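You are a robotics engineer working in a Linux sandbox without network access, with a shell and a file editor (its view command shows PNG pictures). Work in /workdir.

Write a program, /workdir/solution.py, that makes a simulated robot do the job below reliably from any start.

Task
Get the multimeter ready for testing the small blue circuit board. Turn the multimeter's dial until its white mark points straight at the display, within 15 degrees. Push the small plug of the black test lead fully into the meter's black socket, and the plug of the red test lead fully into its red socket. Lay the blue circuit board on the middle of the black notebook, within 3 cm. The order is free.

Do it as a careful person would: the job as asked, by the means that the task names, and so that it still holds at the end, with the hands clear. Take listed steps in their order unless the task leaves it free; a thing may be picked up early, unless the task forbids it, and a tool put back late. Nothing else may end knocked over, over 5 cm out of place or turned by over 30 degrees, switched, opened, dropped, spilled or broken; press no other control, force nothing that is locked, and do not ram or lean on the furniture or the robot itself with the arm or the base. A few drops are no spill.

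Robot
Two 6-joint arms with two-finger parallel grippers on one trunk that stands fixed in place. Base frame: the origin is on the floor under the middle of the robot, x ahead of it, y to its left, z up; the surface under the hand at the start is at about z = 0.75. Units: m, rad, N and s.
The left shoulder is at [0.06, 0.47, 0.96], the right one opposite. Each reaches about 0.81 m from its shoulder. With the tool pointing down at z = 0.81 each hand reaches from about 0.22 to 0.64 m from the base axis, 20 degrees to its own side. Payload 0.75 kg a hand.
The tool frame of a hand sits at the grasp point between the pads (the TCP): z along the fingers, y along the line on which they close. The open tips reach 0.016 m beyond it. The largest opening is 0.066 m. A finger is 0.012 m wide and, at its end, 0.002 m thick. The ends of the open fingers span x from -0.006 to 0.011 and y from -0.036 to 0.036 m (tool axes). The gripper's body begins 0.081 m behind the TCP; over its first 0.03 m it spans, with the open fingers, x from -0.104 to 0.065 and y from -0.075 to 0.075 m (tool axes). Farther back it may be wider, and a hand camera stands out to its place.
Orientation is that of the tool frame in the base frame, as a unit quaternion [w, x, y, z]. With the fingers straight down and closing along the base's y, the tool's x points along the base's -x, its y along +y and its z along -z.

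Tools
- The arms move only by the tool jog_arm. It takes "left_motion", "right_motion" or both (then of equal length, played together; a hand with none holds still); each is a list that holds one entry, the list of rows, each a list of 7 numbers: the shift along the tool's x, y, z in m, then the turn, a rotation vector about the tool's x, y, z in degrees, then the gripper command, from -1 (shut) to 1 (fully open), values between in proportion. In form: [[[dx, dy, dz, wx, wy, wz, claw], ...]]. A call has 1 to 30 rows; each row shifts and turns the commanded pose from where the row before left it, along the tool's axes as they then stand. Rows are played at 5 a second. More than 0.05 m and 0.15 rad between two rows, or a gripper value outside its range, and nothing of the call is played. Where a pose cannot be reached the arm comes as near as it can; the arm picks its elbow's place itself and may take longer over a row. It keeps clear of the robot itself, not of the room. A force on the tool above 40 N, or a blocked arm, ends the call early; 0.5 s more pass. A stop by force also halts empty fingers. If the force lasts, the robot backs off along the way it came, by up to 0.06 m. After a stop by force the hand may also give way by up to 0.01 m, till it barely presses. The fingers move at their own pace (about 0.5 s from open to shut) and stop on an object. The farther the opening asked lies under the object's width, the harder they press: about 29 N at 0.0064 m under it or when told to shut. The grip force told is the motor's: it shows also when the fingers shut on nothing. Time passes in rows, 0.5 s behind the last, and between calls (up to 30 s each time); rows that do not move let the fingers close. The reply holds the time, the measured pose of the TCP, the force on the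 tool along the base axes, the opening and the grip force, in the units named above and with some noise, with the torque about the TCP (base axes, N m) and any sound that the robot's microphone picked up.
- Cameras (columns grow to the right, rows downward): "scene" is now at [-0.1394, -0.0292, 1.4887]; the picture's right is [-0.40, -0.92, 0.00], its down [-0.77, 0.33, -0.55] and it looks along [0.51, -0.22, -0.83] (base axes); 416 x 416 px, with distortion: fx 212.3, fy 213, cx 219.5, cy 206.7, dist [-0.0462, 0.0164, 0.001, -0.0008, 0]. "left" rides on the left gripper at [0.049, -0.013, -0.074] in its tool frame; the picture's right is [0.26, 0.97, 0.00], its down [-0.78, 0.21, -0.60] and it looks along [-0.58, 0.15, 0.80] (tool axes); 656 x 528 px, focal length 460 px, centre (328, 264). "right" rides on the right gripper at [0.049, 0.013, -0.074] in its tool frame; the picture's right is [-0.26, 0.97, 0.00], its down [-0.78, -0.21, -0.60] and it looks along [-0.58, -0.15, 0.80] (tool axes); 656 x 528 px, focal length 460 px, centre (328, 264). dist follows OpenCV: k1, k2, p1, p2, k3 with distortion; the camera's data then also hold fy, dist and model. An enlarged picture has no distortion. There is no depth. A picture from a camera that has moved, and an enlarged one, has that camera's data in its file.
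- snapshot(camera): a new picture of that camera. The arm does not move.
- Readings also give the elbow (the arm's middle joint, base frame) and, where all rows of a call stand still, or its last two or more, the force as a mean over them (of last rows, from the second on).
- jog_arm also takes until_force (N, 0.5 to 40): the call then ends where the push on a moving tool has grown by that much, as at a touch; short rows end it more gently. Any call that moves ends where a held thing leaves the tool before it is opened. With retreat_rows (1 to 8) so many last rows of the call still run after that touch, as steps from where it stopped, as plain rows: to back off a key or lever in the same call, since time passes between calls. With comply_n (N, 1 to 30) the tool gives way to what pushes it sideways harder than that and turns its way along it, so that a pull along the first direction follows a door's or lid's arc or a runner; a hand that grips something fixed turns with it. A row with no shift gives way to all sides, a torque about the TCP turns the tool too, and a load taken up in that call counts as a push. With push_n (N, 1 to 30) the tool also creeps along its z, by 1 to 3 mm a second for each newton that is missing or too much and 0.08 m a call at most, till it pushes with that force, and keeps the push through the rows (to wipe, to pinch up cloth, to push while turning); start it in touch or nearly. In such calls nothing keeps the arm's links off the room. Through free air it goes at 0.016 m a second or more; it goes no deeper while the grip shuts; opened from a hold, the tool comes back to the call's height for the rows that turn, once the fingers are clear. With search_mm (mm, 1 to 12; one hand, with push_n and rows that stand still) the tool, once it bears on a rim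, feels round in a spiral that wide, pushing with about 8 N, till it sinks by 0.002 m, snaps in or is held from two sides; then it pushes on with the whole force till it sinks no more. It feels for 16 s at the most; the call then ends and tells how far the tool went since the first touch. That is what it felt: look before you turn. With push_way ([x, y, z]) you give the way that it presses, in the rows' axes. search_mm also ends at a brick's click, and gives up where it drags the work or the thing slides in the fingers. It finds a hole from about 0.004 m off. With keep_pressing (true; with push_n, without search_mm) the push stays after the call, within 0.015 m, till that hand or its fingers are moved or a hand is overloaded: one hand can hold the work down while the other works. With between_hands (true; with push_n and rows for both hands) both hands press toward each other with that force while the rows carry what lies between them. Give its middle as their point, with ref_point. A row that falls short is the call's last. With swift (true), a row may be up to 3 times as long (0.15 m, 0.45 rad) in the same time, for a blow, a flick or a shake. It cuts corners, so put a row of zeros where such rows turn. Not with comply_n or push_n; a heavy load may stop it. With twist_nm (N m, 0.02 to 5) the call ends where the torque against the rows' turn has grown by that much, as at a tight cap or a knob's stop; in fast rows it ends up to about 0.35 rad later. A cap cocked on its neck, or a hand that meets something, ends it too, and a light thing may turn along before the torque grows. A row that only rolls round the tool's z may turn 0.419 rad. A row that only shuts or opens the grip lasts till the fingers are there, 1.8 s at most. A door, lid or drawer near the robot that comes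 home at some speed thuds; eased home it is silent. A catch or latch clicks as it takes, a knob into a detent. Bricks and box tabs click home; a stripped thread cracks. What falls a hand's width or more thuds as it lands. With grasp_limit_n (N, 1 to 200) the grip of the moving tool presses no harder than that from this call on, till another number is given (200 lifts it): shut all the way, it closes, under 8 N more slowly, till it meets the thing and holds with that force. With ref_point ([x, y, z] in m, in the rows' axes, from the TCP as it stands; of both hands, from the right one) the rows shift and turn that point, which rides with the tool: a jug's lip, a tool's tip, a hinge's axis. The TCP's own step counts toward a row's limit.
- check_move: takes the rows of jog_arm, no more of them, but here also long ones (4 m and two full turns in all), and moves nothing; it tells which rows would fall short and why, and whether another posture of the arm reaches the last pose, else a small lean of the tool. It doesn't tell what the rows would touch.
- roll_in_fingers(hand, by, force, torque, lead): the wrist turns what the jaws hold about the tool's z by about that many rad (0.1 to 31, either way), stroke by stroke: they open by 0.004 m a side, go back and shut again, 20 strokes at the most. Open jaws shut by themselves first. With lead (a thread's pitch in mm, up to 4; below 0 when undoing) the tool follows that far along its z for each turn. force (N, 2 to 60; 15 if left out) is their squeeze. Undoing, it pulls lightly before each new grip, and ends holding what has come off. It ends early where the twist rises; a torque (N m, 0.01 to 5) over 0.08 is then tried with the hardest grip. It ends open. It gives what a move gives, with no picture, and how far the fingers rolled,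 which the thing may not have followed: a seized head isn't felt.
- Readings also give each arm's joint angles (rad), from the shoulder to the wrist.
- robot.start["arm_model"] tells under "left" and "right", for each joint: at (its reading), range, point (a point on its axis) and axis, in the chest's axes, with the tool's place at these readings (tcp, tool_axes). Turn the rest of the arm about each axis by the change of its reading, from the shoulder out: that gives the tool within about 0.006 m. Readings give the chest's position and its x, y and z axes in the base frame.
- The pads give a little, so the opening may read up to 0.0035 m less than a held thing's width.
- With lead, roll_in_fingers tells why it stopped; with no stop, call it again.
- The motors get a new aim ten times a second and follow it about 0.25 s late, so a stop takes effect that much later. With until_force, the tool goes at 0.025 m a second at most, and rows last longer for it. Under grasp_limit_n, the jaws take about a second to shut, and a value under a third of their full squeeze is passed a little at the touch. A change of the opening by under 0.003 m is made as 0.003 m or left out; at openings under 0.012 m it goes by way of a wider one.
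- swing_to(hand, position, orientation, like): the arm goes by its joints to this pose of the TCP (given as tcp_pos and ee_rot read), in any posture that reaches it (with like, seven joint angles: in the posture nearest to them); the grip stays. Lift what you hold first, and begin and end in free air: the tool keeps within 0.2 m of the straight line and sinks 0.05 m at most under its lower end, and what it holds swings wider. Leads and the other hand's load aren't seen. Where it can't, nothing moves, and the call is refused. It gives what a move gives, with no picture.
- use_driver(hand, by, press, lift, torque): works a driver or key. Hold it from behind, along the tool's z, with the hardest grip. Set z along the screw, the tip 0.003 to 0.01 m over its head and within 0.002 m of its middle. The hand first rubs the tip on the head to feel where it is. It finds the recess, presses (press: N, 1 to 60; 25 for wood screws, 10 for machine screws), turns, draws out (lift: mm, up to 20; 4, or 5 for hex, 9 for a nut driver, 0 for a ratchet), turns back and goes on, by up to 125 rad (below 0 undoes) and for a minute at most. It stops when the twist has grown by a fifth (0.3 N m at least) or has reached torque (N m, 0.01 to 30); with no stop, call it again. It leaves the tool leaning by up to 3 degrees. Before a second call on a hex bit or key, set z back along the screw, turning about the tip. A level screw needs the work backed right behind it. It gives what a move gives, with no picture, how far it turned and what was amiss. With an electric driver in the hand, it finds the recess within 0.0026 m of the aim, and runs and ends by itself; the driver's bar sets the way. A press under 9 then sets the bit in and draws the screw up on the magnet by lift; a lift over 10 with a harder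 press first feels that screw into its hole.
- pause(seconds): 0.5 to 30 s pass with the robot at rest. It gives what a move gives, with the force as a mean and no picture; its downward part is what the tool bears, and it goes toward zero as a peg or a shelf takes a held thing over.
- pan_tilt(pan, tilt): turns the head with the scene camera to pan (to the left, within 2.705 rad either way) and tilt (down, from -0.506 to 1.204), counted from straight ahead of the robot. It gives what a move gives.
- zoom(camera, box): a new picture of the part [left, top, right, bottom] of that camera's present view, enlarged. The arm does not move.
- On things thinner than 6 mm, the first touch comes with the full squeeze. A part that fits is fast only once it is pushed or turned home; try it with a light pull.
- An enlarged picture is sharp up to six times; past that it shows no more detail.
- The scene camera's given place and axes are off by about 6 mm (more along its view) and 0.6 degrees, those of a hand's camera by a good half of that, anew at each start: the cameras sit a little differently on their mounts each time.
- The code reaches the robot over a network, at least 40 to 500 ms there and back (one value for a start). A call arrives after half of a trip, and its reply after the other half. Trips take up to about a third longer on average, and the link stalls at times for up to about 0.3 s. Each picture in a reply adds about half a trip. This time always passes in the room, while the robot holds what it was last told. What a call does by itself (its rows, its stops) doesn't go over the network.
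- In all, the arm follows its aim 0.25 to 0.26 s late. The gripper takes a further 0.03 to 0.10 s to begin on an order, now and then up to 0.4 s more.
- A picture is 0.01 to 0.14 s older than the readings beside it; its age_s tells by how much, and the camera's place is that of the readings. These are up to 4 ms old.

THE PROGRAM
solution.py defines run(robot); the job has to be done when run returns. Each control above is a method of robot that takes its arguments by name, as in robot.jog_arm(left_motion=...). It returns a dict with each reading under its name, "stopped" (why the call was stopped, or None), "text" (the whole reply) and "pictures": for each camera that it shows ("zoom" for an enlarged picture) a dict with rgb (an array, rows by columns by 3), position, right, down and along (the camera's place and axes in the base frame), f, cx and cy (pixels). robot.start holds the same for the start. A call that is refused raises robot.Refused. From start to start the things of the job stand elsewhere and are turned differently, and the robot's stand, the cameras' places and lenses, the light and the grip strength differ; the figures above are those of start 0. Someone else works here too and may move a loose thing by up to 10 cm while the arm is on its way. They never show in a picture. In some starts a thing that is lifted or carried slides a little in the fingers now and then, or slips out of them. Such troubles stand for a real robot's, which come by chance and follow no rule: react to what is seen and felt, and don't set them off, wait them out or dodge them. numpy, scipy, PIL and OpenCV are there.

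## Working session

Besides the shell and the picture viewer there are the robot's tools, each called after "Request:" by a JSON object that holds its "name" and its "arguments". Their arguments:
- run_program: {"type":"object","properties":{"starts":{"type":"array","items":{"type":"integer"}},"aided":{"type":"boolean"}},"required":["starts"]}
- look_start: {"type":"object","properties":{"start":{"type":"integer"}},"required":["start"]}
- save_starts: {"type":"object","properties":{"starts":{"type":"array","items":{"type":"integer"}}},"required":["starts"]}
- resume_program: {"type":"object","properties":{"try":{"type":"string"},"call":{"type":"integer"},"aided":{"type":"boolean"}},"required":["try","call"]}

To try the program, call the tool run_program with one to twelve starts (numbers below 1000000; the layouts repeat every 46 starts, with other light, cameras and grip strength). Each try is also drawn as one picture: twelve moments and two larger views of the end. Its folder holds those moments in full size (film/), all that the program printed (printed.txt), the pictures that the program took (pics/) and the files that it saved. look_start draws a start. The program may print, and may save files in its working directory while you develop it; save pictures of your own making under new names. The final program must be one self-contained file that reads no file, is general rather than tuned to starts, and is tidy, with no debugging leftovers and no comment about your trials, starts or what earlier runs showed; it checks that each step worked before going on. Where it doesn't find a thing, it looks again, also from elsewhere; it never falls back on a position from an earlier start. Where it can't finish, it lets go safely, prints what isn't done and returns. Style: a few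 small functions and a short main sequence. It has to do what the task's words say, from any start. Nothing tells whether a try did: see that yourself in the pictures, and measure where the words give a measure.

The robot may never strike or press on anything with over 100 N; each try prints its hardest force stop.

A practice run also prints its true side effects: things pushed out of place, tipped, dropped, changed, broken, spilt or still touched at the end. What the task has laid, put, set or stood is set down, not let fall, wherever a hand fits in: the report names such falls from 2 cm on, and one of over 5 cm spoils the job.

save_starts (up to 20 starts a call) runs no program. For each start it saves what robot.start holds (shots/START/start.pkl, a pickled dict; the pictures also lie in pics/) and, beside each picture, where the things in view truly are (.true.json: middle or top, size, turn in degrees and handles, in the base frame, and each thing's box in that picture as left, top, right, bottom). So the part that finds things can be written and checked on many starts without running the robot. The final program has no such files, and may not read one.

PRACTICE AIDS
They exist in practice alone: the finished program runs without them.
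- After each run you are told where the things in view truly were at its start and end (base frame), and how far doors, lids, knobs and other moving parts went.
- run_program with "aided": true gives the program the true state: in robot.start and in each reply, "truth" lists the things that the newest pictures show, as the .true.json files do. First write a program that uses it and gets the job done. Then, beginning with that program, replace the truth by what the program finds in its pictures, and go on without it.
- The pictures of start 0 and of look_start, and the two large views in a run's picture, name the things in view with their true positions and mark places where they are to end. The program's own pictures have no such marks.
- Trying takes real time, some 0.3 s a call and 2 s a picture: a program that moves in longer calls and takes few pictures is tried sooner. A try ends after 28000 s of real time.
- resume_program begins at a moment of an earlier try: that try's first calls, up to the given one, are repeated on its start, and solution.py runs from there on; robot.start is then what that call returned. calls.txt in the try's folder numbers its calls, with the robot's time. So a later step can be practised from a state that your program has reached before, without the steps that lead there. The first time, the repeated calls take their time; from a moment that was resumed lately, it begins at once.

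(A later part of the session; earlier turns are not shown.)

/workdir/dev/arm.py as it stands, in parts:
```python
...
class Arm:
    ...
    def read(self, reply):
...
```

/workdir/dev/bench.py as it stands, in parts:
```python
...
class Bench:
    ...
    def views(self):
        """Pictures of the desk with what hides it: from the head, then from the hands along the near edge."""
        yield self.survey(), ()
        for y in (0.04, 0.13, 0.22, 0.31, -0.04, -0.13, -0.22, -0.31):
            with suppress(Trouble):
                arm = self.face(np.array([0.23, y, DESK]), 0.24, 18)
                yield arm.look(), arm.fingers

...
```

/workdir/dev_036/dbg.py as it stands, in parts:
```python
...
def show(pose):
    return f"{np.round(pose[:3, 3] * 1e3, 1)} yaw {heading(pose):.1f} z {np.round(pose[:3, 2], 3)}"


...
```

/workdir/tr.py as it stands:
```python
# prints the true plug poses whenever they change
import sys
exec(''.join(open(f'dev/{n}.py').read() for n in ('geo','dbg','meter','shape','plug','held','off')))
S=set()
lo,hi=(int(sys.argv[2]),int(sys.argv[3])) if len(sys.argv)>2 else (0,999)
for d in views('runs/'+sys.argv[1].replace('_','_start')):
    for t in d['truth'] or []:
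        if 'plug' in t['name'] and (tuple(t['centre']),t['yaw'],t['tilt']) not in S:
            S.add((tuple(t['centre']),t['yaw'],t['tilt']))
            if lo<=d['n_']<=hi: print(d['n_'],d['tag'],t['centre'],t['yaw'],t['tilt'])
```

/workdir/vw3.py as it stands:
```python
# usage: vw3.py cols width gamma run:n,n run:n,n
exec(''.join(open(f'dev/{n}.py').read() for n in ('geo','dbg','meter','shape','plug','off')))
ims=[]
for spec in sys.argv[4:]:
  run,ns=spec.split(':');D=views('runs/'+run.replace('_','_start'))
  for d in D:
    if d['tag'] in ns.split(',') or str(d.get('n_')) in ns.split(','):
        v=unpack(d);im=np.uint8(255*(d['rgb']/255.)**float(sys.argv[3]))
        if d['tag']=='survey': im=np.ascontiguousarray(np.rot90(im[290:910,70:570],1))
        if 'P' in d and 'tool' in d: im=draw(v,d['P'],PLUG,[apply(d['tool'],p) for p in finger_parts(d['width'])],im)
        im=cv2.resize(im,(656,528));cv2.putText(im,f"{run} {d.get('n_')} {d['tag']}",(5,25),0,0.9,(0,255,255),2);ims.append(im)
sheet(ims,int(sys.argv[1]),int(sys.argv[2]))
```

```bash
cd /workdir; grep -v '^keep\|glide\|nudge\|^offsets\|^mount\|  press\|^sight\|travel\|^guess' runs/041_start17/log.txt | cut -c1-140 | awk '/PLAN black 1.82/{p=1} p' | head -90
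```

```text
PLAN black 1.82 right flip 180 tilt -10 swing 0
see plug black 1.1 [ 230.1 -110.9  754.2] yaw 90.8 z [-0.462 -0.086  0.882] -28
see plug black 1.26 [ 231.3 -112.2  753.6] yaw 87.6 z [-0.465 -0.087  0.881] -27
plug shut None [ 229.9 -120.4  775. ] yaw 86.4 z [-0.061  0.295 -0.953] [-3.3 -5.5  6.5] [0.23, -0.16, -0.13] 0.0082 33.2 []
STOP right [1.6 4.2 0.5] 0.245 stopped in row 7 (right hand): the held thing left the tool; the commanded pose is now the measured one
TROUBLE the right arm was stopped: stopped in row 7 (right hand): the held thing left the tool; the commanded pose is now the measured one
meter 0.51 [371.8 -62.  776. ] yaw -10.0 z [0. 0. 1.] [(array([0.39, 0.26]), array([0.89, 0.58]))]
see plug black 1.51 [ 231.8 -116.7  752.7] yaw 155.5 z [-0.251 -0.05   0.967] -9
PLAN black 2.31 right flip 0 tilt 32 swing -90
see plug black 1.69 [ 233.4 -117.8  751.9] yaw 155.3 z [-0.244 -0.049  0.969] -8
see plug black 1.87 [ 233.3 -117.9  751.4] yaw 155.2 z [-0.241 -0.054  0.969] -9
plug shut None [ 233.9 -118.2  774.7] yaw -25.7 z [-0.333  0.128 -0.934] [1.5 0.8 6.8] [-0.04, 0.04, 0.08] 0.0079 33.0 []
see held 1.12 [-0.4 -0.8 -0.4 -4.4  4.2  0.3] 0.0077
see held 1.38 [-2.5  1.3  8.1 -2.7 17.9 -7.9] 0.0077
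TROUBLE a place is out of the right arm's reach
meter 0.51 [371.8 -62.  776. ] yaw -10.0 z [0. 0. 1.] [(array([0.39, 0.26]), array([0.89, 0.58]))]
see plug black 1.15 [ 234.1 -120.9  753.2] yaw 159.0 z [-0.199 -0.017  0.98 ] -5
see plug black 1.18 [ 234.2 -120.8  753.1] yaw 159.2 z [-0.201 -0.02   0.979] -5
see plug black 0.92 [ 230.7 -123.4  753.9] yaw 158.1 z [0.325 0.843 0.428] 65
PLAN black 2.31 right flip 0 tilt 32 swing -90
see plug black 1.68 [ 236.9 -120.4  751.6] yaw 159.3 z [-0.195 -0.028  0.98 ] -5
see plug black 1.73 [ 236.9 -120.3  750.8] yaw 159.4 z [-0.195 -0.03   0.98 ] -6
plug shut None [ 237.8 -119.9  774.7] yaw -20.6 z [-0.367  0.119 -0.923] [0.1 0.9 4.3] [-0.05, -0.01, 0.04] 0.0077 33.4 []
see held 1.4 [-0.1 -0.7  0.1 -4.2  2.7 -0.7] 0.0077
see held 1.46 [ 0.3  0.6  9.6 -1.9 18.1  0.4] 0.0077
see held 0.45 [ 1.1  0.4 -2.2  0.5  1.1  0.3] 0.0077
glimpse 10 26 [ 0.2 -0.3 -1.2 -0.2  0.   0.1]
  over [0.4 3.1 8.9 0.1 0.7 0.7]
TROUBLE there is no room for a plug
meter 0.51 [371.8 -62.  776. ] yaw -10.0 z [0. 0. 1.] [(array([0.39, 0.26]), array([0.89, 0.58]))]
see plug black 0.84 [ 228.  -126.9  749.7] yaw -174.0 z [0.364 0.184 0.913] 8
see plug black 1.47 [ 234.8 -121.   755. ] yaw 148.7 z [-0.57  -0.679  0.463] -61
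PLAN black 0.25 right flip 338 tilt 0 swing LYING
see plug black 1.19 [ 235.5 -121.6  754.5] yaw 149.1 z [-0.565 -0.684  0.462] -61
see plug black 1.37 [ 236.1 -121.8  754.8] yaw 149.3 z [-0.576 -0.678  0.457] -61
plug shut None [ 219.3 -123.1  769.4] yaw -29.5 z [-0.056  0.023 -0.998] [2.1 3.  5.5] [-0.34, 0.27, -0.02] 0.006 32.9 []
TROUBLE there is no room for a plug
meter 0.51 [371.8 -62.  776. ] yaw -10.0 z [0. 0. 1.] [(array([0.39, 0.26]), array([0.89, 0.58]))]
see plug black 0.46 [ 211.8 -112.7  748.4] yaw -48.1 z [0.084 0.157 0.984] -10
see plug black 0.48 [ 216.7 -108.6  752.5] yaw -63.9 z [-0.589 -0.181  0.788] 37
see plug black 0.64 [ 266.2 -127.7  755.5] yaw -57.0 z [-0.818 -0.535  0.209] 78
see plug black 0.46 [ 294.2 -273.6  750.6] yaw 96.5 z [-0.236 -0.178  0.955] -15
see plug black 0.44 [ 279.7 -274.9  753.2] yaw 99.0 z [0.676 0.01  0.737] 42
see plug black 0.42 [ 277.4 -266.5  754.5] yaw 88.6 z [ 0.959 -0.017  0.284] 74
see plug black 0.45 [ 289.6 -210.   750. ] yaw -90.2 z [-0.212 -0.155  0.965] 12
see plug black 0.68 [ 277.6 -218.3  754.5] yaw 83.4 z [ 0.869 -0.044  0.494] 60
see plug black 0.85 [ 277.9 -218.6  755.2] yaw 89.2 z [ 0.961 -0.026  0.274] 74
see plug black 0.05 [ 203.3 -221.7  750.4] yaw 179.6 z [-0.107  0.009  0.994] 0
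see plug black 0.06 [ 203.1 -216.1  752.9] yaw 176.4 z [-0.084 -0.589  0.804] -36
see plug black 0.03 [ 185.3 -237.1  754.6] yaw -87.8 z [0.95  0.052 0.308] -72
see plug black 0.11 [481.9  -7.6 750.7] yaw 125.3 z [-0.016  0.223  0.975] 7
see plug black 0.46 [485.6  -9.2 752.9] yaw -13.5 z [0.096 0.732 0.675] -47
see plug black 0.28 [485.4  -9.1 752.3] yaw -2.6 z [0.056 0.825 0.562] -56
see plug black 0.5 [490.7  82.9 750.4] yaw 0.1 z [-0.112 -0.227  0.967] 13
see plug black 0.56 [492.2  69.3 754.5] yaw 12.2 z [-0.293  0.724  0.624] -50
see plug black 0.93 [490.8  70.8 755.6] yaw -4.1 z [0.07  0.966 0.249] -76
see plug black 0.52 [359.4   9.3 751. ] yaw -18.9 z [-0.132  0.183  0.974] -7
see plug black 0.57 [362.5  -1.9 753. ] yaw -101.1 z [-0.538  0.179  0.824] 34
see plug black 0.72 [341.2   4.9 753.1] yaw -101.7 z [ 0.82  -0.176  0.544] -57
see plug black 0.48 [381.2   5.8 750.8] yaw 170.4 z [0.116 0.076 0.99 ] 5
see plug black 1.14 [385.2  14.2 756.4] yaw -14.9 z [-0.179 -0.826  0.535] 58
see plug black 0.76 [381.   23.1 753. ] yaw 170.5 z [-0.18  -0.849  0.497] -60
TROUBLE the black plug is out of reach
meter 0.51 [371.8 -62.  776. ] yaw -10.0 z [0. 0. 1.] [(array([0.39, 0.26]), array([0.89, 0.58]))]
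see plug black 0.46 [368.9   5.  749.8] yaw 169.8 z [ 0.308 -0.14   0.941] -5
see plug black 0.56 [358.1   7.9 751.9] yaw -13.0 z [0.041 0.508 0.861] -30
see plug black 0.85 [376.8  20.4 754.9] yaw 169.1 z [-0.201 -0.929  0.312] -72
see plug black 0.57 [ 290.5 -274.9  748.7] yaw 93.8 z [-0.113 -0.134  0.985] -7
see plug black 0.5 [ 294.7 -275.   750.4] yaw 99.5 z [-0.385 -0.132  0.913] -24
see plug black 0.69 [ 279.7 -258.   756.5] yaw -92.5 z [ 0.981 -0.024  0.192] -79
see plug black 0.54 [ 213.6 -111.8  750.5] yaw 1.6 z [-0.414  0.05   0.909] -4
see plug black 0.51 [ 213.3 -107.9  751.7] yaw -53.6 z [-0.376 -0.247  0.893] 27
see plug black 0.86 [ 231.6 -121.4  754.7] yaw 168.3 z [0.189 0.95  0.249] 76
see plug black 0.54 [ 290.1 -221.6  749.1] yaw 88.9 z [-0.075  0.152  0.986] -4
see plug black 0.5 [ 291.5 -221.2  749.5] yaw 91.3 z [-0.182 -0.024  0.983] -10
see plug black 0.48 [ 278.4 -237.8  753.2] yaw 89.6 z [ 0.95  -0.014  0.312] 72
see plug black 0.07 [243.1 -13.5 750.8] yaw 82.2 z [-0.174  0.063  0.983] -10
see plug black 0.06 [244.3   2.1 752.5] yaw -168.4 z [ 0.002 -0.51   0.86 ] -30
see plug black 0.02 [244.6   4.6 755.2] yaw -179.4 z [ 0.023 -0.955  0.295] -73
see plug black 0.52 [361.7   5.7 750.2] yaw -103.1 z [ 0.044 -0.051  0.998] -3
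see plug black 0.49 [363.5  -1.7 752.1] yaw -6.0 z [-0.151  0.495  0.856] -28
see plug black 0.81 [350.6  -4.8 752.7] yaw -100.6 z [ 0.923 -0.193  0.333] -71
see plug black 0.18 [267.3  49.6 749.9] yaw 33.1 z [-0.02   0.065  0.998] -4
see plug black 0.16 [264.1  28.5 752.6] yaw 33.6 z [-0.3    0.53   0.793] -37
see plug black 0.44 [258.8  57.8 756.3] yaw -148.0 z [ 0.508 -0.843  0.179] -80
see plug black 0.61 [406.  -35.  749.5] yaw -98.8 z [0.004 0.256 0.967] 2
see plug black 0.7 [405.  -38.5 751.4] yaw 151.9 z [0.088 0.571 0.816] 33
see plug black 1.38 [395.5 -37.8 754.1] yaw -12.1 z [0.209 0.916 0.341] -70
TROUBLE the black plug is out of reach
meter 0.51 [371.8 -62.  776. ] yaw -10.0 z [0. 0. 1.] [(array([0.39, 0.26]), array([0.89, 0.58]))]
```

```bash
cd /workdir; grep -n 'keep\|PLAN\|TROUBLE\|STOP' runs/041_start17/log.txt | cut -c1-60 | awk -F: '{printf "%s | ", $2}' | cut -c1-2500; echo; python3 tr.py 041_17 | head -40
```

```text
keep 1 survey | keep 2 sight | keep 3 sight | keep 4 sight | keep 5 sight | keep 6 sight | keep 7 sight | keep 8 sight | keep 9 survey | keep 10 board | PLAN leads 0 1.0 False | PLAN board right 0.044 0.062 [ 383.  -177.9  767.5] yaw - | keep 11 board | keep 12 laid | keep 13 survey | keep 14 survey | keep 15 sight | keep 16 sight | keep 17 sight | keep 18 sight | keep 19 plug | keep 20 plug | keep 21 plug | keep 22 survey | keep 23 plug | keep 24 plug | PLAN red 0.51 right flip 0 tilt 22 swing 60 | keep 25 plug | keep 26 plug | keep 27 held | keep 28 held | keep 29 sight | keep 30 held | keep 31 sight | keep 32 held | keep 33 sight | keep 34 touch | keep 35 touchm | keep 36 held | keep 37 sight | keep 38 sight | keep 39 seated | keep 40 plug | PLAN black 1.82 right flip 180 tilt -10 swing 0 | keep 41 plug | keep 42 plug | STOP right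 [1.6 4.2 0.5] 0.245 stopped in row 7 (right h | TROUBLE the right arm was stopped | keep 43 survey | keep 44 plug | PLAN black 2.31 right flip 0 tilt 32 swing -90 | keep 45 plug | keep 46 plug | keep 47 held | keep 48 held | keep 49 sight | TROUBLE a place is out of the right arm's reach | keep 50 survey | keep 51 plug | PLAN black 2.31 right flip 0 tilt 32 swing -90 | keep 52 plug | keep 53 plug | keep 54 held | keep 55 held | keep 56 sight | keep 57 held | keep 58 sight | TROUBLE there is no room for a plug | keep 59 survey | keep 60 plug | PLAN black 0.25 right flip 338 tilt 0 swing LYING | keep 61 plug | keep 62 plug | keep 63 lying | keep 64 lying | TROUBLE there is no room for a plug | keep 65 survey | keep 66 plug | keep 67 survey | keep 68 plug | keep 69 plug | keep 70 plug | keep 71 plug | keep 72 plug | keep 73 plug | keep 74 plug | TROUBLE the black plug is out of reach | keep 75 survey | keep 76 plug | keep 77 survey | keep 78 plug | keep 79 plug | keep 80 plug | keep 81 plug | keep 82 plug | keep 83 plug | keep 84 plug | TROUBLE the black plug is out of reach | keep 85 survey | keep 86 survey | keep 87 sight | keep 88 sight | keep 89 seated | keep 90 plug | TROUBLE the black plug is out of reach | keep 91 survey | keep 92 plug | keep 93 survey | keep 94 plug | keep 95 plug | keep 96 plug | keep 97 plug | keep 98 plug | TROUBLE the black plug was not found | keep 99 survey | keep 100 plug | keep 101 survey | keep 102 plug | keep 103 plug | keep 104 plug | keep 105 plug | TROUBLE the black plug was not found | keep 106 survey | keep 107 plug | keep 108 survey | keep 109 plug | keep 110 plug | keep 111 plug | keep 11

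2 sight [0.237, -0.117, 0.759] -14.0 7
4 sight [0.2, -0.03, 0.757] 39.0 0
27 held [0.2, -0.031, 0.78] 38.0 5
28 held [0.369, -0.079, 0.806] -41.0 5
29 sight [0.221, -0.109, 0.757] -30.0 29
29 sight [0.37, -0.078, 0.806] -41.0 5
30 held [0.376, -0.083, 0.793] -43.0 4
32 held [0.377, -0.082, 0.79] -43.0 4
34 touch [0.378, -0.085, 0.784] -42.0 0
37 sight [0.379, -0.086, 0.784] -42.0 0
40 plug [0.221, -0.109, 0.757] -29.0 29
44 plug [0.225, -0.113, 0.757] -23.0 14
47 held [0.223, -0.115, 0.784] -22.0 15
48 held [0.369, -0.103, 0.82] -6.0 7
49 sight [0.37, -0.103, 0.821] -6.0 7
51 plug [0.229, -0.115, 0.757] -19.0 11
54 held [0.23, -0.113, 0.785] -19.0 13
55 held [0.374, -0.107, 0.822] -10.0 6
56 sight [0.374, -0.107, 0.823] -10.0 5
57 held [0.374, -0.105, 0.788] -13.0 19
60 plug [0.227, -0.12, 0.756] -30.0 63
63 lying [0.228, -0.122, 0.756] -31.0 69
64 lying [0.228, -0.123, 0.756] -28.0 93
66 plug [0.229, -0.12, 0.754] -27.0 90
```

```bash
cd /workdir; python3 a42.py 041_17:14,22,40,42,43,47,48,49,55,57,59,66 >/dev/null; cat a42.py
```

```text
exec(''.join(open(f'dev/{n}.py').read() for n in ('geo','dbg','meter','shape','plug','held','off')))
ims=[]
for spec in sys.argv[1:]:
    run,ns=spec.split(':');D=views('runs/'+run.replace('_','_start'))
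    for d in D:
        if str(d.get('n_')) in ns.split(','):
            v=unpack(d);im=np.uint8(255*(d['rgb']/255.)**0.65);ims.append(im)
sheet(ims,3,520)
```

View /workdir/pics/m.png

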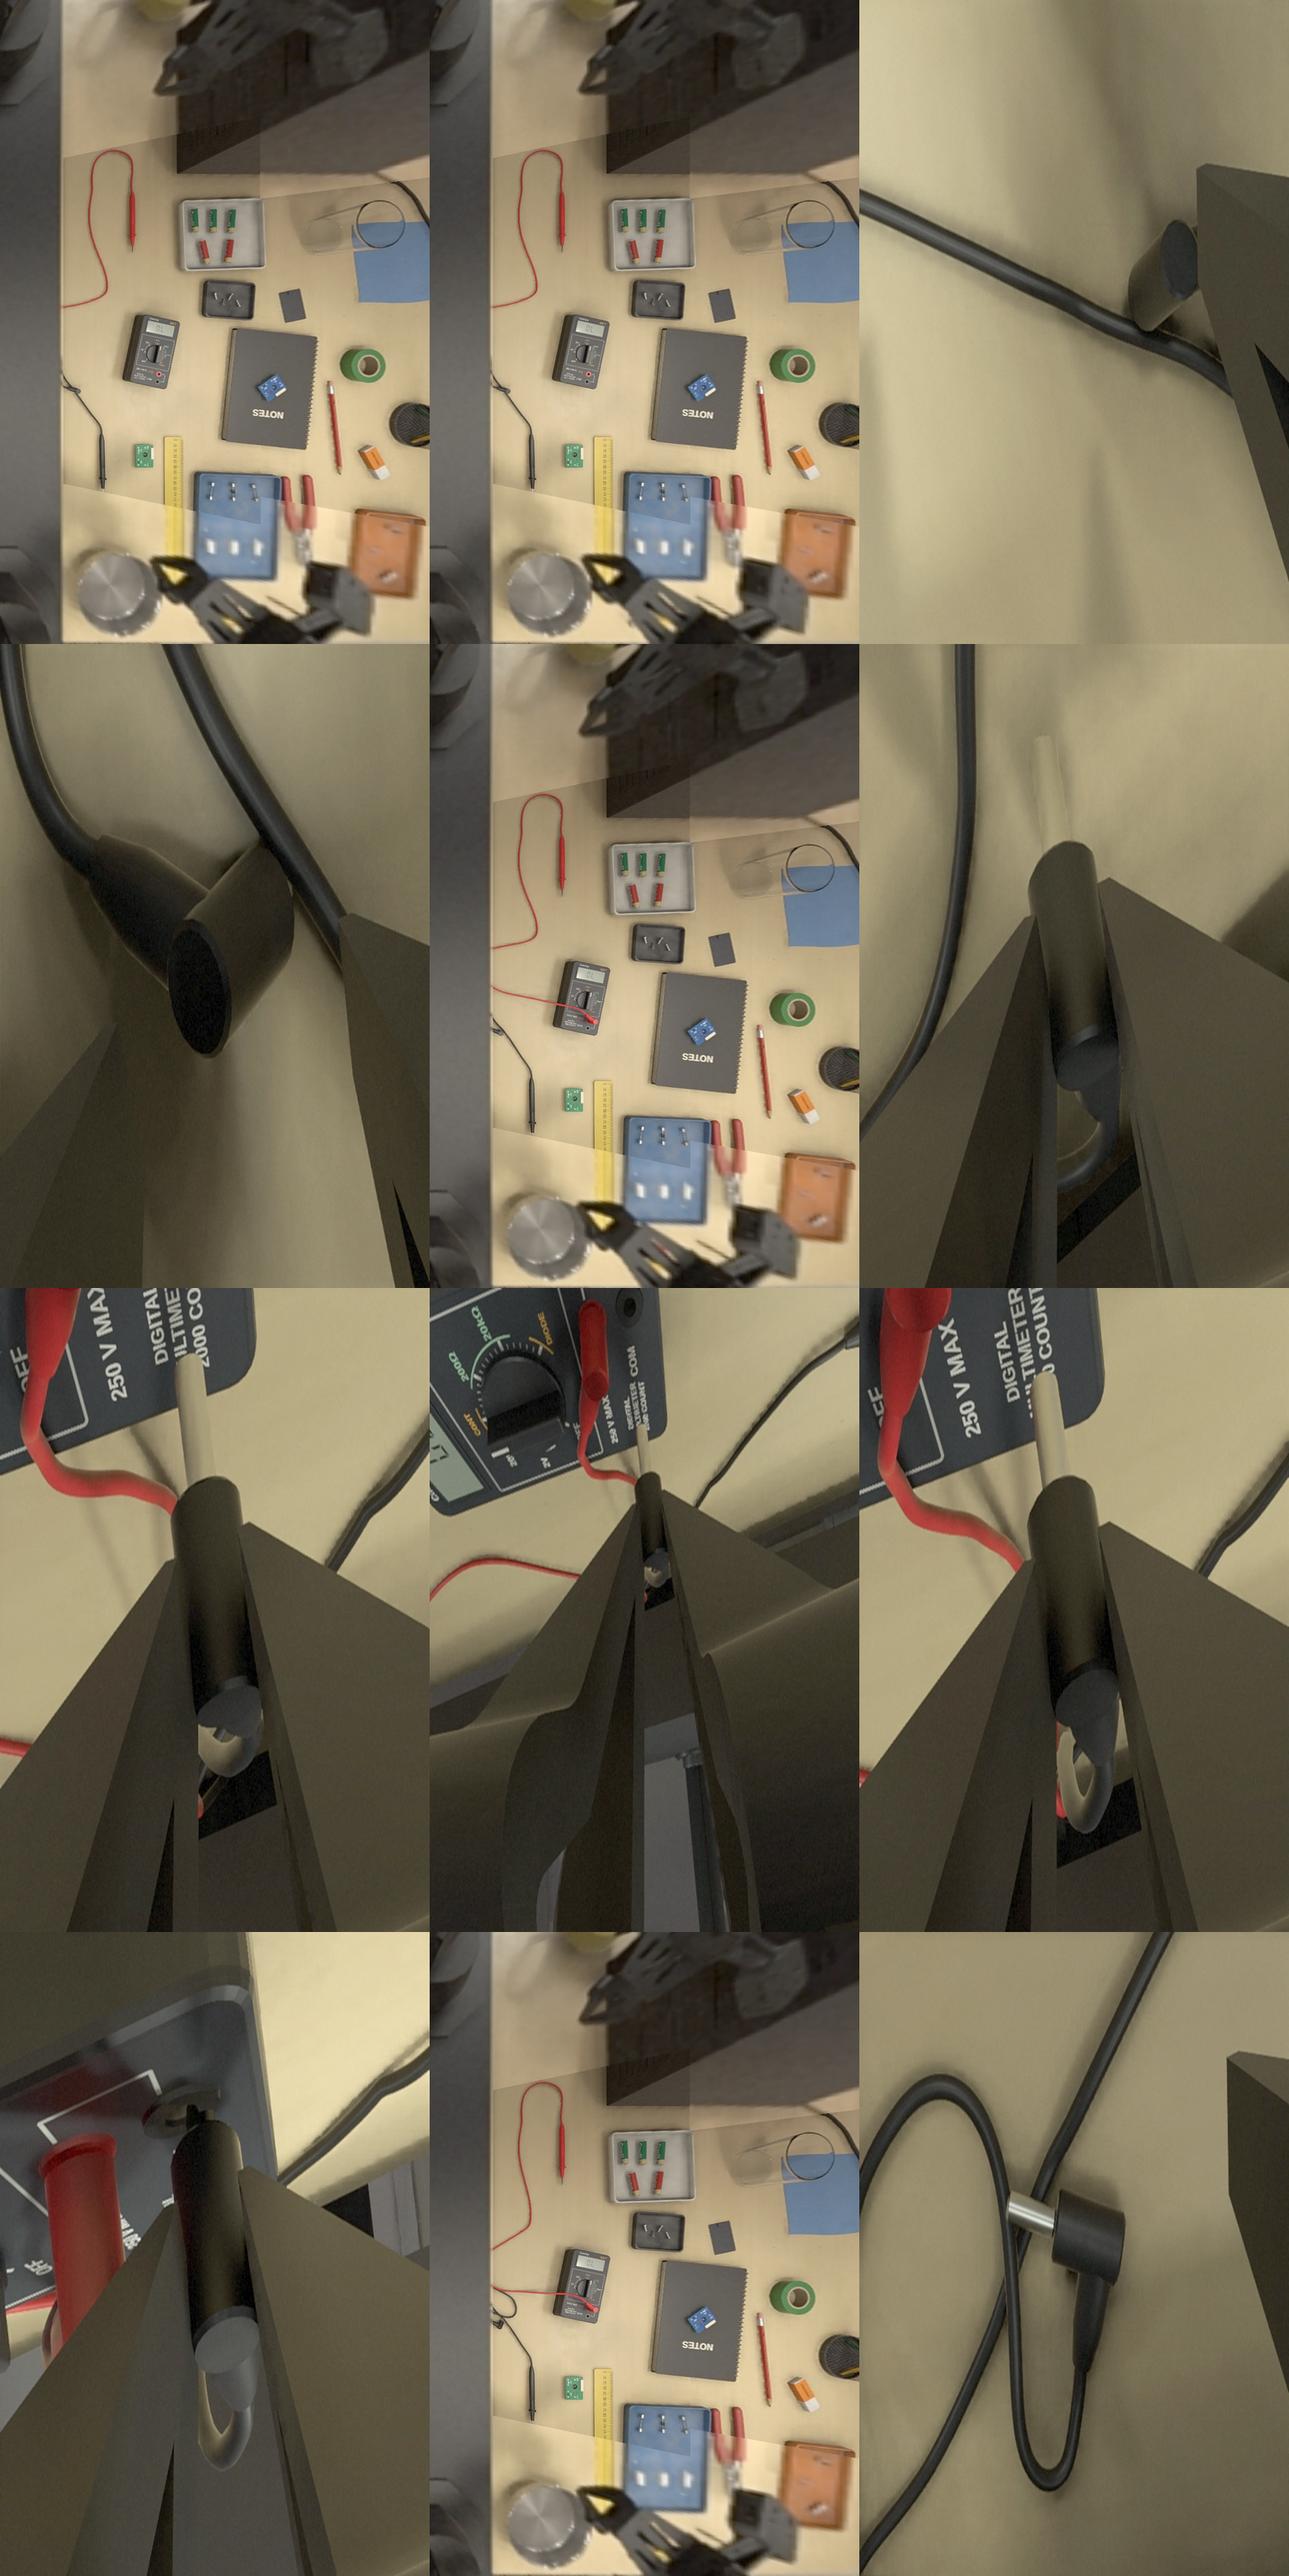

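```bash
cd /workdir; awk '/keep 46 plug/{p=1} /keep 59/{p=0} p' runs/041_start17/log.txt | cut -c1-150; cat > a52.py <<'EOF'
exec(''.join(open(f'dev/{n}.py').read() for n in ('geo','dbg','meter','shape','plug','held','off')))
for d in views('runs/041_start17'):
    if d['n_'] in (47,48,54,55,57):
        t=[x for x in d['truth'] if 'plug' in x['name']]
        print(d['n_'],'tool',show(d['tool']),'\n  guess',show(d['guess']),'\n  fit',show(d['P']),'\n  ',[{k:v for k,v in x.items() if k!='name'} for x in t])
EOF
python3 a52.py;python3 vw3.py 3 520 0.65 041_17:47,48,54,55,57,42
```

```text
keep 46 plug
   glide [1.6 1.5 1.6] [ 5.8  9.6 23.6 -1.  -8.2 -1.8]
   nudge [-1.6 -1.5 -1.6] [ 0.2 -0.2 -1.3] [ 4.   7.9 22.4  3.3 -2.4 -3.2]
plug shut None [ 233.9 -118.2  774.7] yaw -25.7 z [-0.333  0.128 -0.934] [1.5 0.8 6.8] [-0.04, 0.04, 0.08] 0.0079 33.0 []
see held 1.12 [-0.4 -0.8 -0.4 -4.4  4.2  0.3] 0.0077
keep 47 held
  travel right 0.81 [ 384.4 -113.8  826.9] yaw -10.0 z [-0.582  0.103 -0.806]
see held 1.38 [-2.5  1.3  8.1 -2.7 17.9 -7.9] 0.0077
keep 48 held
sight 34 [378.6 -58.2 775.8] yaw -13.3 z [-0.001  0.006  1.   ]
keep 49 sight
   glide [ 2.1  3.7 -2.5] [ -3.7 -16.4  54.3  -6.2 -14.  -16.8]
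TROUBLE a place is out of the right arm's reach
  travel right 0.84 [ 234.4 -119.2  789.5] yaw -25.6 z [-0.33   0.124 -0.936]
   glide [1.5 1.9 1.9] [  3.    4.5  26.    0.6  -6.9 -12.5]
   glide [1.7 1.5 2.2] [ -2.8 -25.2  10.6   1.8   5.5 -19.5]
  travel right 0.81 [ 250. -320. 1000.] yaw -135.0 z [ 0.  0. -1.]
keep 50 survey
meter 0.51 [371.8 -62.  776. ] yaw -10.0 z [0. 0. 1.] [(array([0.39, 0.26]), array([0.89, 0.58]))]
  travel right 0.81 [ 220.  -168.6  896.2] yaw -115.9 z [-0.038 -0.078 -0.996]
see plug black 1.15 [ 234.1 -120.9  753.2] yaw 159.0 z [-0.199 -0.017  0.98 ] -5
see plug black 1.18 [ 234.2 -120.8  753.1] yaw 159.2 z [-0.201 -0.02   0.979] -5
see plug black 0.92 [ 230.7 -123.4  753.9] yaw 158.1 z [0.325 0.843 0.428] 65
keep 51 plug
PLAN black 2.31 right flip 0 tilt 32 swing -90
  travel right 0.81 [ 247.2 -125.6  808.2] yaw -21.4 z [-0.348  0.116 -0.93 ]
see plug black 1.68 [ 236.9 -120.4  751.6] yaw 159.3 z [-0.195 -0.028  0.98 ] -5
keep 52 plug
   glide [3.  4.6 3.4] [  1.1  10.   33.7 -10.9  -1.6 -18.1]
   nudge [-3.  -4.6 -3.4] [0.1 0.  0.7] [  0.9  12.7  31.7 -10.9   0.5 -22.6]
see plug black 1.73 [ 236.9 -120.3  750.8] yaw 159.4 z [-0.195 -0.03   0.98 ] -6
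keep 53 plug
   glide [3.  3.8 2.7] [  2.6  12.2  36.5 -10.9  -5.9 -25.6]
   nudge [-3.  -3.8 -2.7] [-0.6  0.3 -0.7] [  0.6  10.5  36.5 -10.8  -4.  -21.5]
plug shut None [ 237.8 -119.9  774.7] yaw -20.6 z [-0.367  0.119 -0.923] [0.1 0.9 4.3] [-0.05, -0.01, 0.04] 0.0077 33.4 []
see held 1.4 [-0.1 -0.7  0.1 -4.2  2.7 -0.7] 0.0077
keep 54 held
  travel right 0.81 [ 383.5 -113.6  827.4] yaw -10.0 z [-0.567  0.1   -0.817]
see held 1.46 [ 0.3  0.6  9.6 -1.9 18.1  0.4] 0.0077
keep 55 held
sight 36 [378.7 -58.1 775.5] yaw -13.4 z [-0.002  0.006  1.   ]
keep 56 sight
   glide [4.8 2.4 1.2] [  2.   -3.1  43.7 -28.9  -2.2 -28.9]
   glide [2.8 1.2 0.6] [  5.9  -1.9  49.4 -32.8  -9.3 -33.3]
   nudge [-2.8 -1.2 -0.6] [ 1.6  0.7 -0.1] [  5.1  -3.4  47.5 -35.2  -2.4 -29.4]
   nudge [-1.6 -0.7  0.1] [ 0.6 -0.7  0.6] [  4.5  -4.4  49.4 -32.7  -5.5 -29.8]
see held 0.45 [ 1.1  0.4 -2.2  0.5  1.1  0.3] 0.0077
keep 57 held
glimpse 10 26 [ 0.2 -0.3 -1.2 -0.2  0.   0.1]
keep 58 sight
  over [0.4 3.1 8.9 0.1 0.7 0.7]
TROUBLE there is no room for a plug
  travel right 0.84 [ 238.1 -121.   789.4] yaw -20.5 z [-0.365  0.113 -0.924]
   glide [1.1 3.3 4.3] [ -1.4  11.8  33.7 -25.7  -9.2 -20.8]
   glide [4.9 5.8 4.7] [ -1.4 -21.9  24.3 -27.    2.1 -22. ]
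  travel right 0.81 [ 250. -320. 1000.] yaw -135.0 z [ 0.  0. -1.]
47 tool [ 231.7 -121.7  802.3] yaw -26.1 z [-0.339  0.113 -0.934] 
  guess [ 229.7 -121.9  779.2] yaw 155.3 z [-0.16   0.118  0.98 ] 
  fit [ 230.5 -121.4  778.9] yaw 155.6 z [-0.257  0.078  0.963] 
   [{'centre': [0.223, -0.115, 0.784], 'size': [0.021, 0.009, 0.015], 'yaw': -22.0, 'tilt': 15, 'foot_top_z': [0.774, 0.794]}, {'centre': [0.379, -0.086, 0.784], 'size': [0.021, 0.009, 0.015], 'yaw': -42.0, 'tilt': 0, 'foot_top_z': [0.777, 0.792]}]
48 tool [ 383.2 -109.3  835.9] yaw -9.4 z [-0.58   0.107 -0.808] 
  guess [ 376.1 -107.1  813.6] yaw 170.3 z [-0.003 -0.009  1.   ] 
  fit [ 378.3 -108.8  821.7] yaw 161.4 z [-0.314  0.021  0.949] 
   [{'centre': [0.369, -0.103, 0.82], 'size': [0.021, 0.009, 0.015], 'yaw': -6.0, 'tilt': 7, 'foot_top_z': [0.812, 0.829]}, {'centre': [0.379, -0.086, 0.784], 'size': [0.021, 0.009, 0.015], 'yaw': -42.0, 'tilt': 0, 'foot_top_z': [0.777, 0.792]}]
54 tool [ 239.4 -119.2  802.4] yaw -20.2 z [-0.367  0.115 -0.923] 
  guess [ 237.8 -119.1  778.8] yaw 159.6 z [-0.157  0.066  0.985] 
  fit [ 238.2 -118.5  778.9] yaw 158.8 z [-0.226  0.014  0.974] 
   [{'centre': [0.23, -0.113, 0.785], 'size': [0.021, 0.009, 0.015], 'yaw': -19.0, 'tilt': 13, 'foot_top_z': [0.775, 0.794]}, {'centre': [0.379, -0.086, 0.784], 'size': [0.021, 0.009, 0.015], 'yaw': -42.0, 'tilt': 0, 'foot_top_z': [0.777, 0.792]}]
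55 tool [ 386.7 -113.2  837.4] yaw -10.1 z [-0.557  0.11  -0.823] 
  guess [ 380.7 -111.2  814.7] yaw 169.5 z [-0.011 -0.007  1.   ] 
  fit [ 380.2 -111.8  824.3] yaw 169.4 z [-0.323  0.016  0.946] 
   [{'centre': [0.374, -0.107, 0.822], 'size': [0.021, 0.009, 0.015], 'yaw': -10.0, 'tilt': 6, 'foot_top_z': [0.815, 0.83]}, {'centre': [0.379, -0.086, 0.784], 'size': [0.021, 0.009, 0.015], 'yaw': -42.0, 'tilt': 0, 'foot_top_z': [0.777, 0.792]}]
57 tool [ 392.2 -112.9  797.7] yaw -13.3 z [-0.786  0.17  -0.595] 
  guess [ 381.9 -110.6  787.5] yaw 167.4 z [0.005 0.009 1.   ] 
  fit [ 380.8 -110.8  785.3] yaw 167.7 z [-0.011  0.021  1.   ] 
   [{'centre': [0.374, -0.105, 0.788], 'size': [0.021, 0.009, 0.015], 'yaw': -13.0, 'tilt': 19, 'foot_top_z': [0.778, 0.799]}, {'centre': [0.379, -0.086, 0.784], 'size': [0.021, 0.009, 0.015], 'yaw': -42.0, 'tilt': 0, 'foot_top_z': [0.777, 0.792]}]
```

View /workdir/pics/m.png

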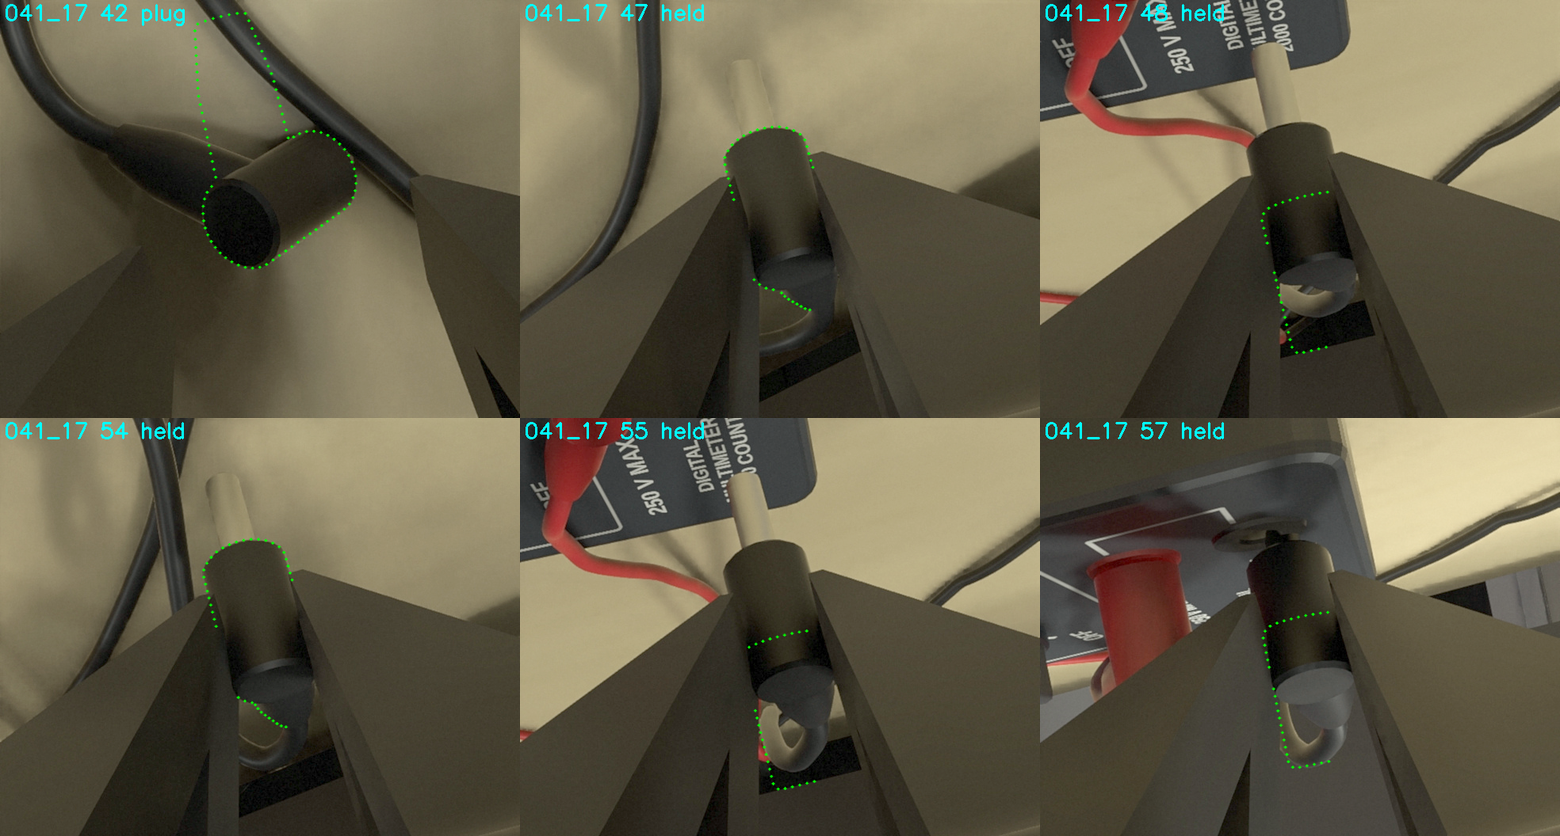

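```bash
cd /workdir; for s in 0 6; do echo == $s; grep -B9 -A12 '^STOP' runs/041_start$s/log.txt | cut -c1-140| grep -v '^   '; grep -n 'left the tool' runs/041_start$s/calls.txt | cut -c1-200; done; ls runs/041_start6 runs/041_start6/film | head -40; cat > a53.py <<'EOF'
exec(''.join(open(f'dev/{n}.py').read() for n in ('geo','off')))
for run in sorted(glob.glob('runs/041_start*')+glob.glob('runs/036_start*')):
    L=open(run+'/log.txt').read().split('\n');J=[d for d in views(run,'notes') if d['tag']=='jog']
    for i,l in enumerate(L):
        if l.startswith('PUSH') and l.endswith('True'):
            k=[n for n,d in enumerate(J) if d['line']>i][0]
            print(run[5:],l,'F',J[k-1]['force'],J[k]['force'],'move',np.round((J[k]['J'][0]-J[k-1]['J'][0])[:3,3]*1e3,1),'pop' in L[i+1])
EOF
python3 a53.py
```

```text
== 0
see plug red 1.56 [227.9  17.2 750.1] yaw 177.3 z [-0.     0.001  1.   ] 0
keep 26 plug
plug shut None [225.2  17.1 770.2] yaw -3.2 z [-0.052 -0.004 -0.999] [-1.1 -3.6  4.3] [0.25, -0.23, -0.01] 0.0077 29.2 []
see held 1.27 [-0.   0.4  0.7 -0.2 -0.2 -0. ] 0.0077
keep 27 held
  travel right 0.84 [329.8 -32.8 824.2] yaw 41.2 z [-0.036 -0.031 -0.999]
STOP right [ 4.6 10.3  1.5] 0.067 stopped in row 7 (right hand): the held thing left the tool; the commanded pose is now the measured one
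TROUBLE the right arm was stopped: stopped in row 7 (right hand): the held thing left the tool; the commanded pose is now the measured one
  travel right 0.81 [ 250. -320. 1000.] yaw -135.0 z [ 0.  0. -1.]
keep 28 survey
meter 0.52 [362.1 -60.6 776. ] yaw -140.0 z [0. 0. 1.] [(array([0.43, 0.28]), array([0.9 , 0.58]))]
  travel left 0.81 [210.3  79.5 895.1] yaw 109.2 z [-0.029  0.082 -0.996]
see plug red 1.46 [222.6   8.5 753.6] yaw 171.3 z [ 0.308 -0.055  0.95 ] 0
keep 29 plug
PLAN red 0.92 right flip 0 tilt 2 swing -90
  travel left 0.81 [ 250.  320. 1000.] yaw 135.0 z [ 0. -0. -1.]
  travel right 0.81 [238.8   7.  806.4] yaw -8.8 z [-0.345  0.031 -0.938]
see plug red 1.42 [236.3  -2.  751.5] yaw 168.1 z [ 0.307 -0.062  0.95 ] 0
== 6
see plug black 1.72 [220.2 -68.2 751. ] yaw -50.8 z [-0.007  0.003  1.   ] 0
keep 24 plug
plug shut None [223.2 -68.5 774.8] yaw -53.5 z [-0.33   0.209 -0.921] [1.2 0.6 5.7] [-0.26, 0.3, 0.21] 0.0078 32.6 []
see held 1.51 [-1.3  0.9  0.1  4.1 -0.7  0.7] 0.0078
keep 25 held
  travel right 0.81 [291.5  73.6 828.6] yaw -103.7 z [ 0.091  0.374 -0.923]
STOP right [-2.2 -4.3 -1.1] 0.111 stopped in row 7 (right hand): the held thing left the tool; the commanded pose is now the measured one
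TROUBLE the right arm was stopped: stopped in row 7 (right hand): the held thing left the tool; the commanded pose is now the measured one
  travel right 0.81 [ 250. -320. 1000.] yaw -135.0 z [ 0.  0. -1.]
keep 26 survey
meter 0.69 [301.9 134.  776. ] yaw -30.0 z [0. 0. 1.] [(array([0.39, 0.38]), array([0.9 , 0.58]))]
  travel right 0.81 [ 209.1 -120.6  897.6] yaw -111.3 z [-0.032 -0.081 -0.996]
see plug black 0.3 [218.4 -67.5 749.6] yaw 176.3 z [-0.006  0.123  0.992] 7
see plug black 0.82 [219.9 -74.7 755.9] yaw -179.6 z [-0.02   0.849  0.529] 58
see plug black 0.77 [217.7 -73.6 754. ] yaw -178.3 z [-0.032  0.91   0.412] 66
keep 27 plug
  travel right 0.81 [ 250. -320. 1000.] yaw -135.0 z [ 0.  0. -1.]
keep 28 survey
runs/041_start6:
calls.txt
film
film.png
log.txt
notes.pkl
pics
printed.txt
solution.py
views.pkl

runs/041_start6/film:
00_0s.png
01_26s.png
02_64s.png
03_89s.png
04_110s.png
05_140s.png
06_184s.png
07_242s.png
08_297s.png
09_353s.png
10_464s.png
11_538s.png
036_start0 PUSH right 0.154 14 True F [ 6.   7.1 14.9] [-0.2  2.6 -1.3] move [-0.1  0.2  0.1] False
036_start0 PUSH right 0.136 18 True F [ 4.8  6.1 19.4] [ 0.5  2.  -2.4] move [0.  0.3 0.2] False
036_start15 PUSH left 0.131 10 True F [ 0.6 -1.9 12.9] [ 7.7 -8.6  1.9] move [ 0.1 -0.   0.1] False
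036_start15 PUSH left 0.161 14 True F [ 6.3 -5.4 17.8] [-7.7  7.7 -1.3] move [ 0.  -0.   0.2] False
036_start17 PUSH right 0.088 6 True F [-1.1  1.8 11.6] [-2.6 -1.2 -2.1] move [ 0.3 -0.5  0.4] False
036_start19 PUSH left 0.168 22 True F [ 1.5 -3.3 19.5] [ 2.9 -4.8 -1.7] move [ 0.2 -0.1  0.3] False
036_start19 PUSH left 0.191 18 True F [ 3.7 -1.8 17.3] [-1.  -0.9 -2.7] move [-0.1  0.1  0.3] False
036_start2 PUSH left 0.046 26 True F [  6.1 -13.5  26.3] [-1.6  5.6 -2.5] move [-0.1  0.1  0.1] False
036_start2 PUSH right 0.134 14 True F [ 6.8  6.9 16.1] [-1.7 -3.7 -3.8] move [-0.2  0.3 -0. ] False
036_start3 PUSH left 0.055 18 True F [ 10.  -17.1  22.1] [ 11.6 -21.1   1.4] move [-0.1  0.5 -0. ] False
036_start3 PUSH right 0.067 14 True F [ -4.6 -11.9  14.9] [ -6.9 -14.2  -0.2] move [0.3 1.9 1.8] False
036_start5 PUSH right 0.088 22 True F [ 6.2  3.9 21.6] [ 3.3  2.8 -0.5] move [-0.3 -0.3 -0.5] False
036_start5 PUSH right 0.085 22 True F [ 7.   8.9 20.8] [ 0.4  0.  -0.3] move [-0.3  0.5  0.2] False
036_start52 PUSH right 0.071 10 True F [ 0.8  2.7 12.1] [ 0.1  1.1 -1.8] move [-0.   0.1  0.1] False
036_start52 PUSH left 0.16 18 True F [ 6.3 -6.2 20.3] [ 6.2 -9.3 -1. ] move [-0.1 -0.2  0.1] False
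036_start7 PUSH left 0.046 18 True F [ 11.  -11.6  21.4] [ 1.5 -2.1 -0.6] move [0.2 0.2 0.2] False
036_start7 PUSH left 0.069 6 True F [ 3.6 -5.2 11.1] [-7.8 13.4  0.7] move [ 0.5 -0.1  1.8] False
036_start9 PUSH left 0.095 22 True F [ 3.6 -5.9 23.8] [-7.9  9.2 -3. ] move [-0.4  0.7  0.3] False
036_start9 PUSH left 0.158 14 True F [ 5.6 -4.6 16.9] [ 8.6 -6.8  1.8] move [ 0.4 -0.1  0.3] False
041_start0 PUSH right 0.081 10 True F [ 4.4  7.  14.5] [-5.1 -6.5 -2.9] move [-0.1  0.1  0.1] False
041_start0 PUSH right 0.063 18 True F [ 7.9 14.2 23.6] [-5.1 -7.9 -2.5] move [-0.1  0.2  0.3] False
041_start13 PUSH right 0.062 10 True F [ 7.   8.6 13.3] [ 9.6 10.1 -0.6] move [0.6 0.9 0.4] False
041_start17 PUSH right 0.087 6 True F [-2.8 -0.7 11. ] [ 3.4  4.3 -2.4] move [ 0.  -0.   0.2] False
041_start20 PUSH left 0.266 34 True F [ 6.9 -1.7 27.1] [-1.1  0.3 -4.6] move [-0.1 -0.1  0.1] False
041_start20 PUSH left 0.225 14 True F [ 3.5 -4.9 19.2] [-4.2  5.9 -3.1] move [-0.1 -0.1  0.1] False
041_start21 PUSH right 0.03 14 True F [ -6.7 -11.   13.8] [0.4 0.4 1.2] move [0.9 2.2 3.5] False
041_start21 PUSH left 0.06 10 True F [-4.1  9.5 12.3] [-6.   6.1 -3.5] move [ 1.4 -1.8  0.2] False
041_start4 PUSH left 0.1 10 True F [-1.8  0.1 13.3] [  6.9 -14.6   0.4] move [-0.1 -0.2  0.1] False
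041_start4 PUSH right 0.063 10 True F [ 2.7 10.8 16. ] [-1.8 -6.6 -0.1] move [0.1 0.3 0.9] True
041_start49 PUSH left 0.089 14 True F [ 2.6 -3.9 16.3] [-5.2  8.  -0.5] move [ 1.7 -3.3  3.6] False
041_start49 PUSH right 0.059 18 True F [ 3.7  4.4 18.7] [ 2.2  3.6 -0.6] move [0.3 0.4 0.1] False
041_start6 PUSH left 0.143 14 True F [ 0.8 -2.2 16. ] [ 1.7 -4.5 -2.5] move [-0.1 -0.1  0.1] False
041_start6 PUSH left 0.163 34 True F [ 7.8 -4.3 29.7] [-6.4  7.8 -3.1] move [ 0.1  0.5 -0.1] False
```

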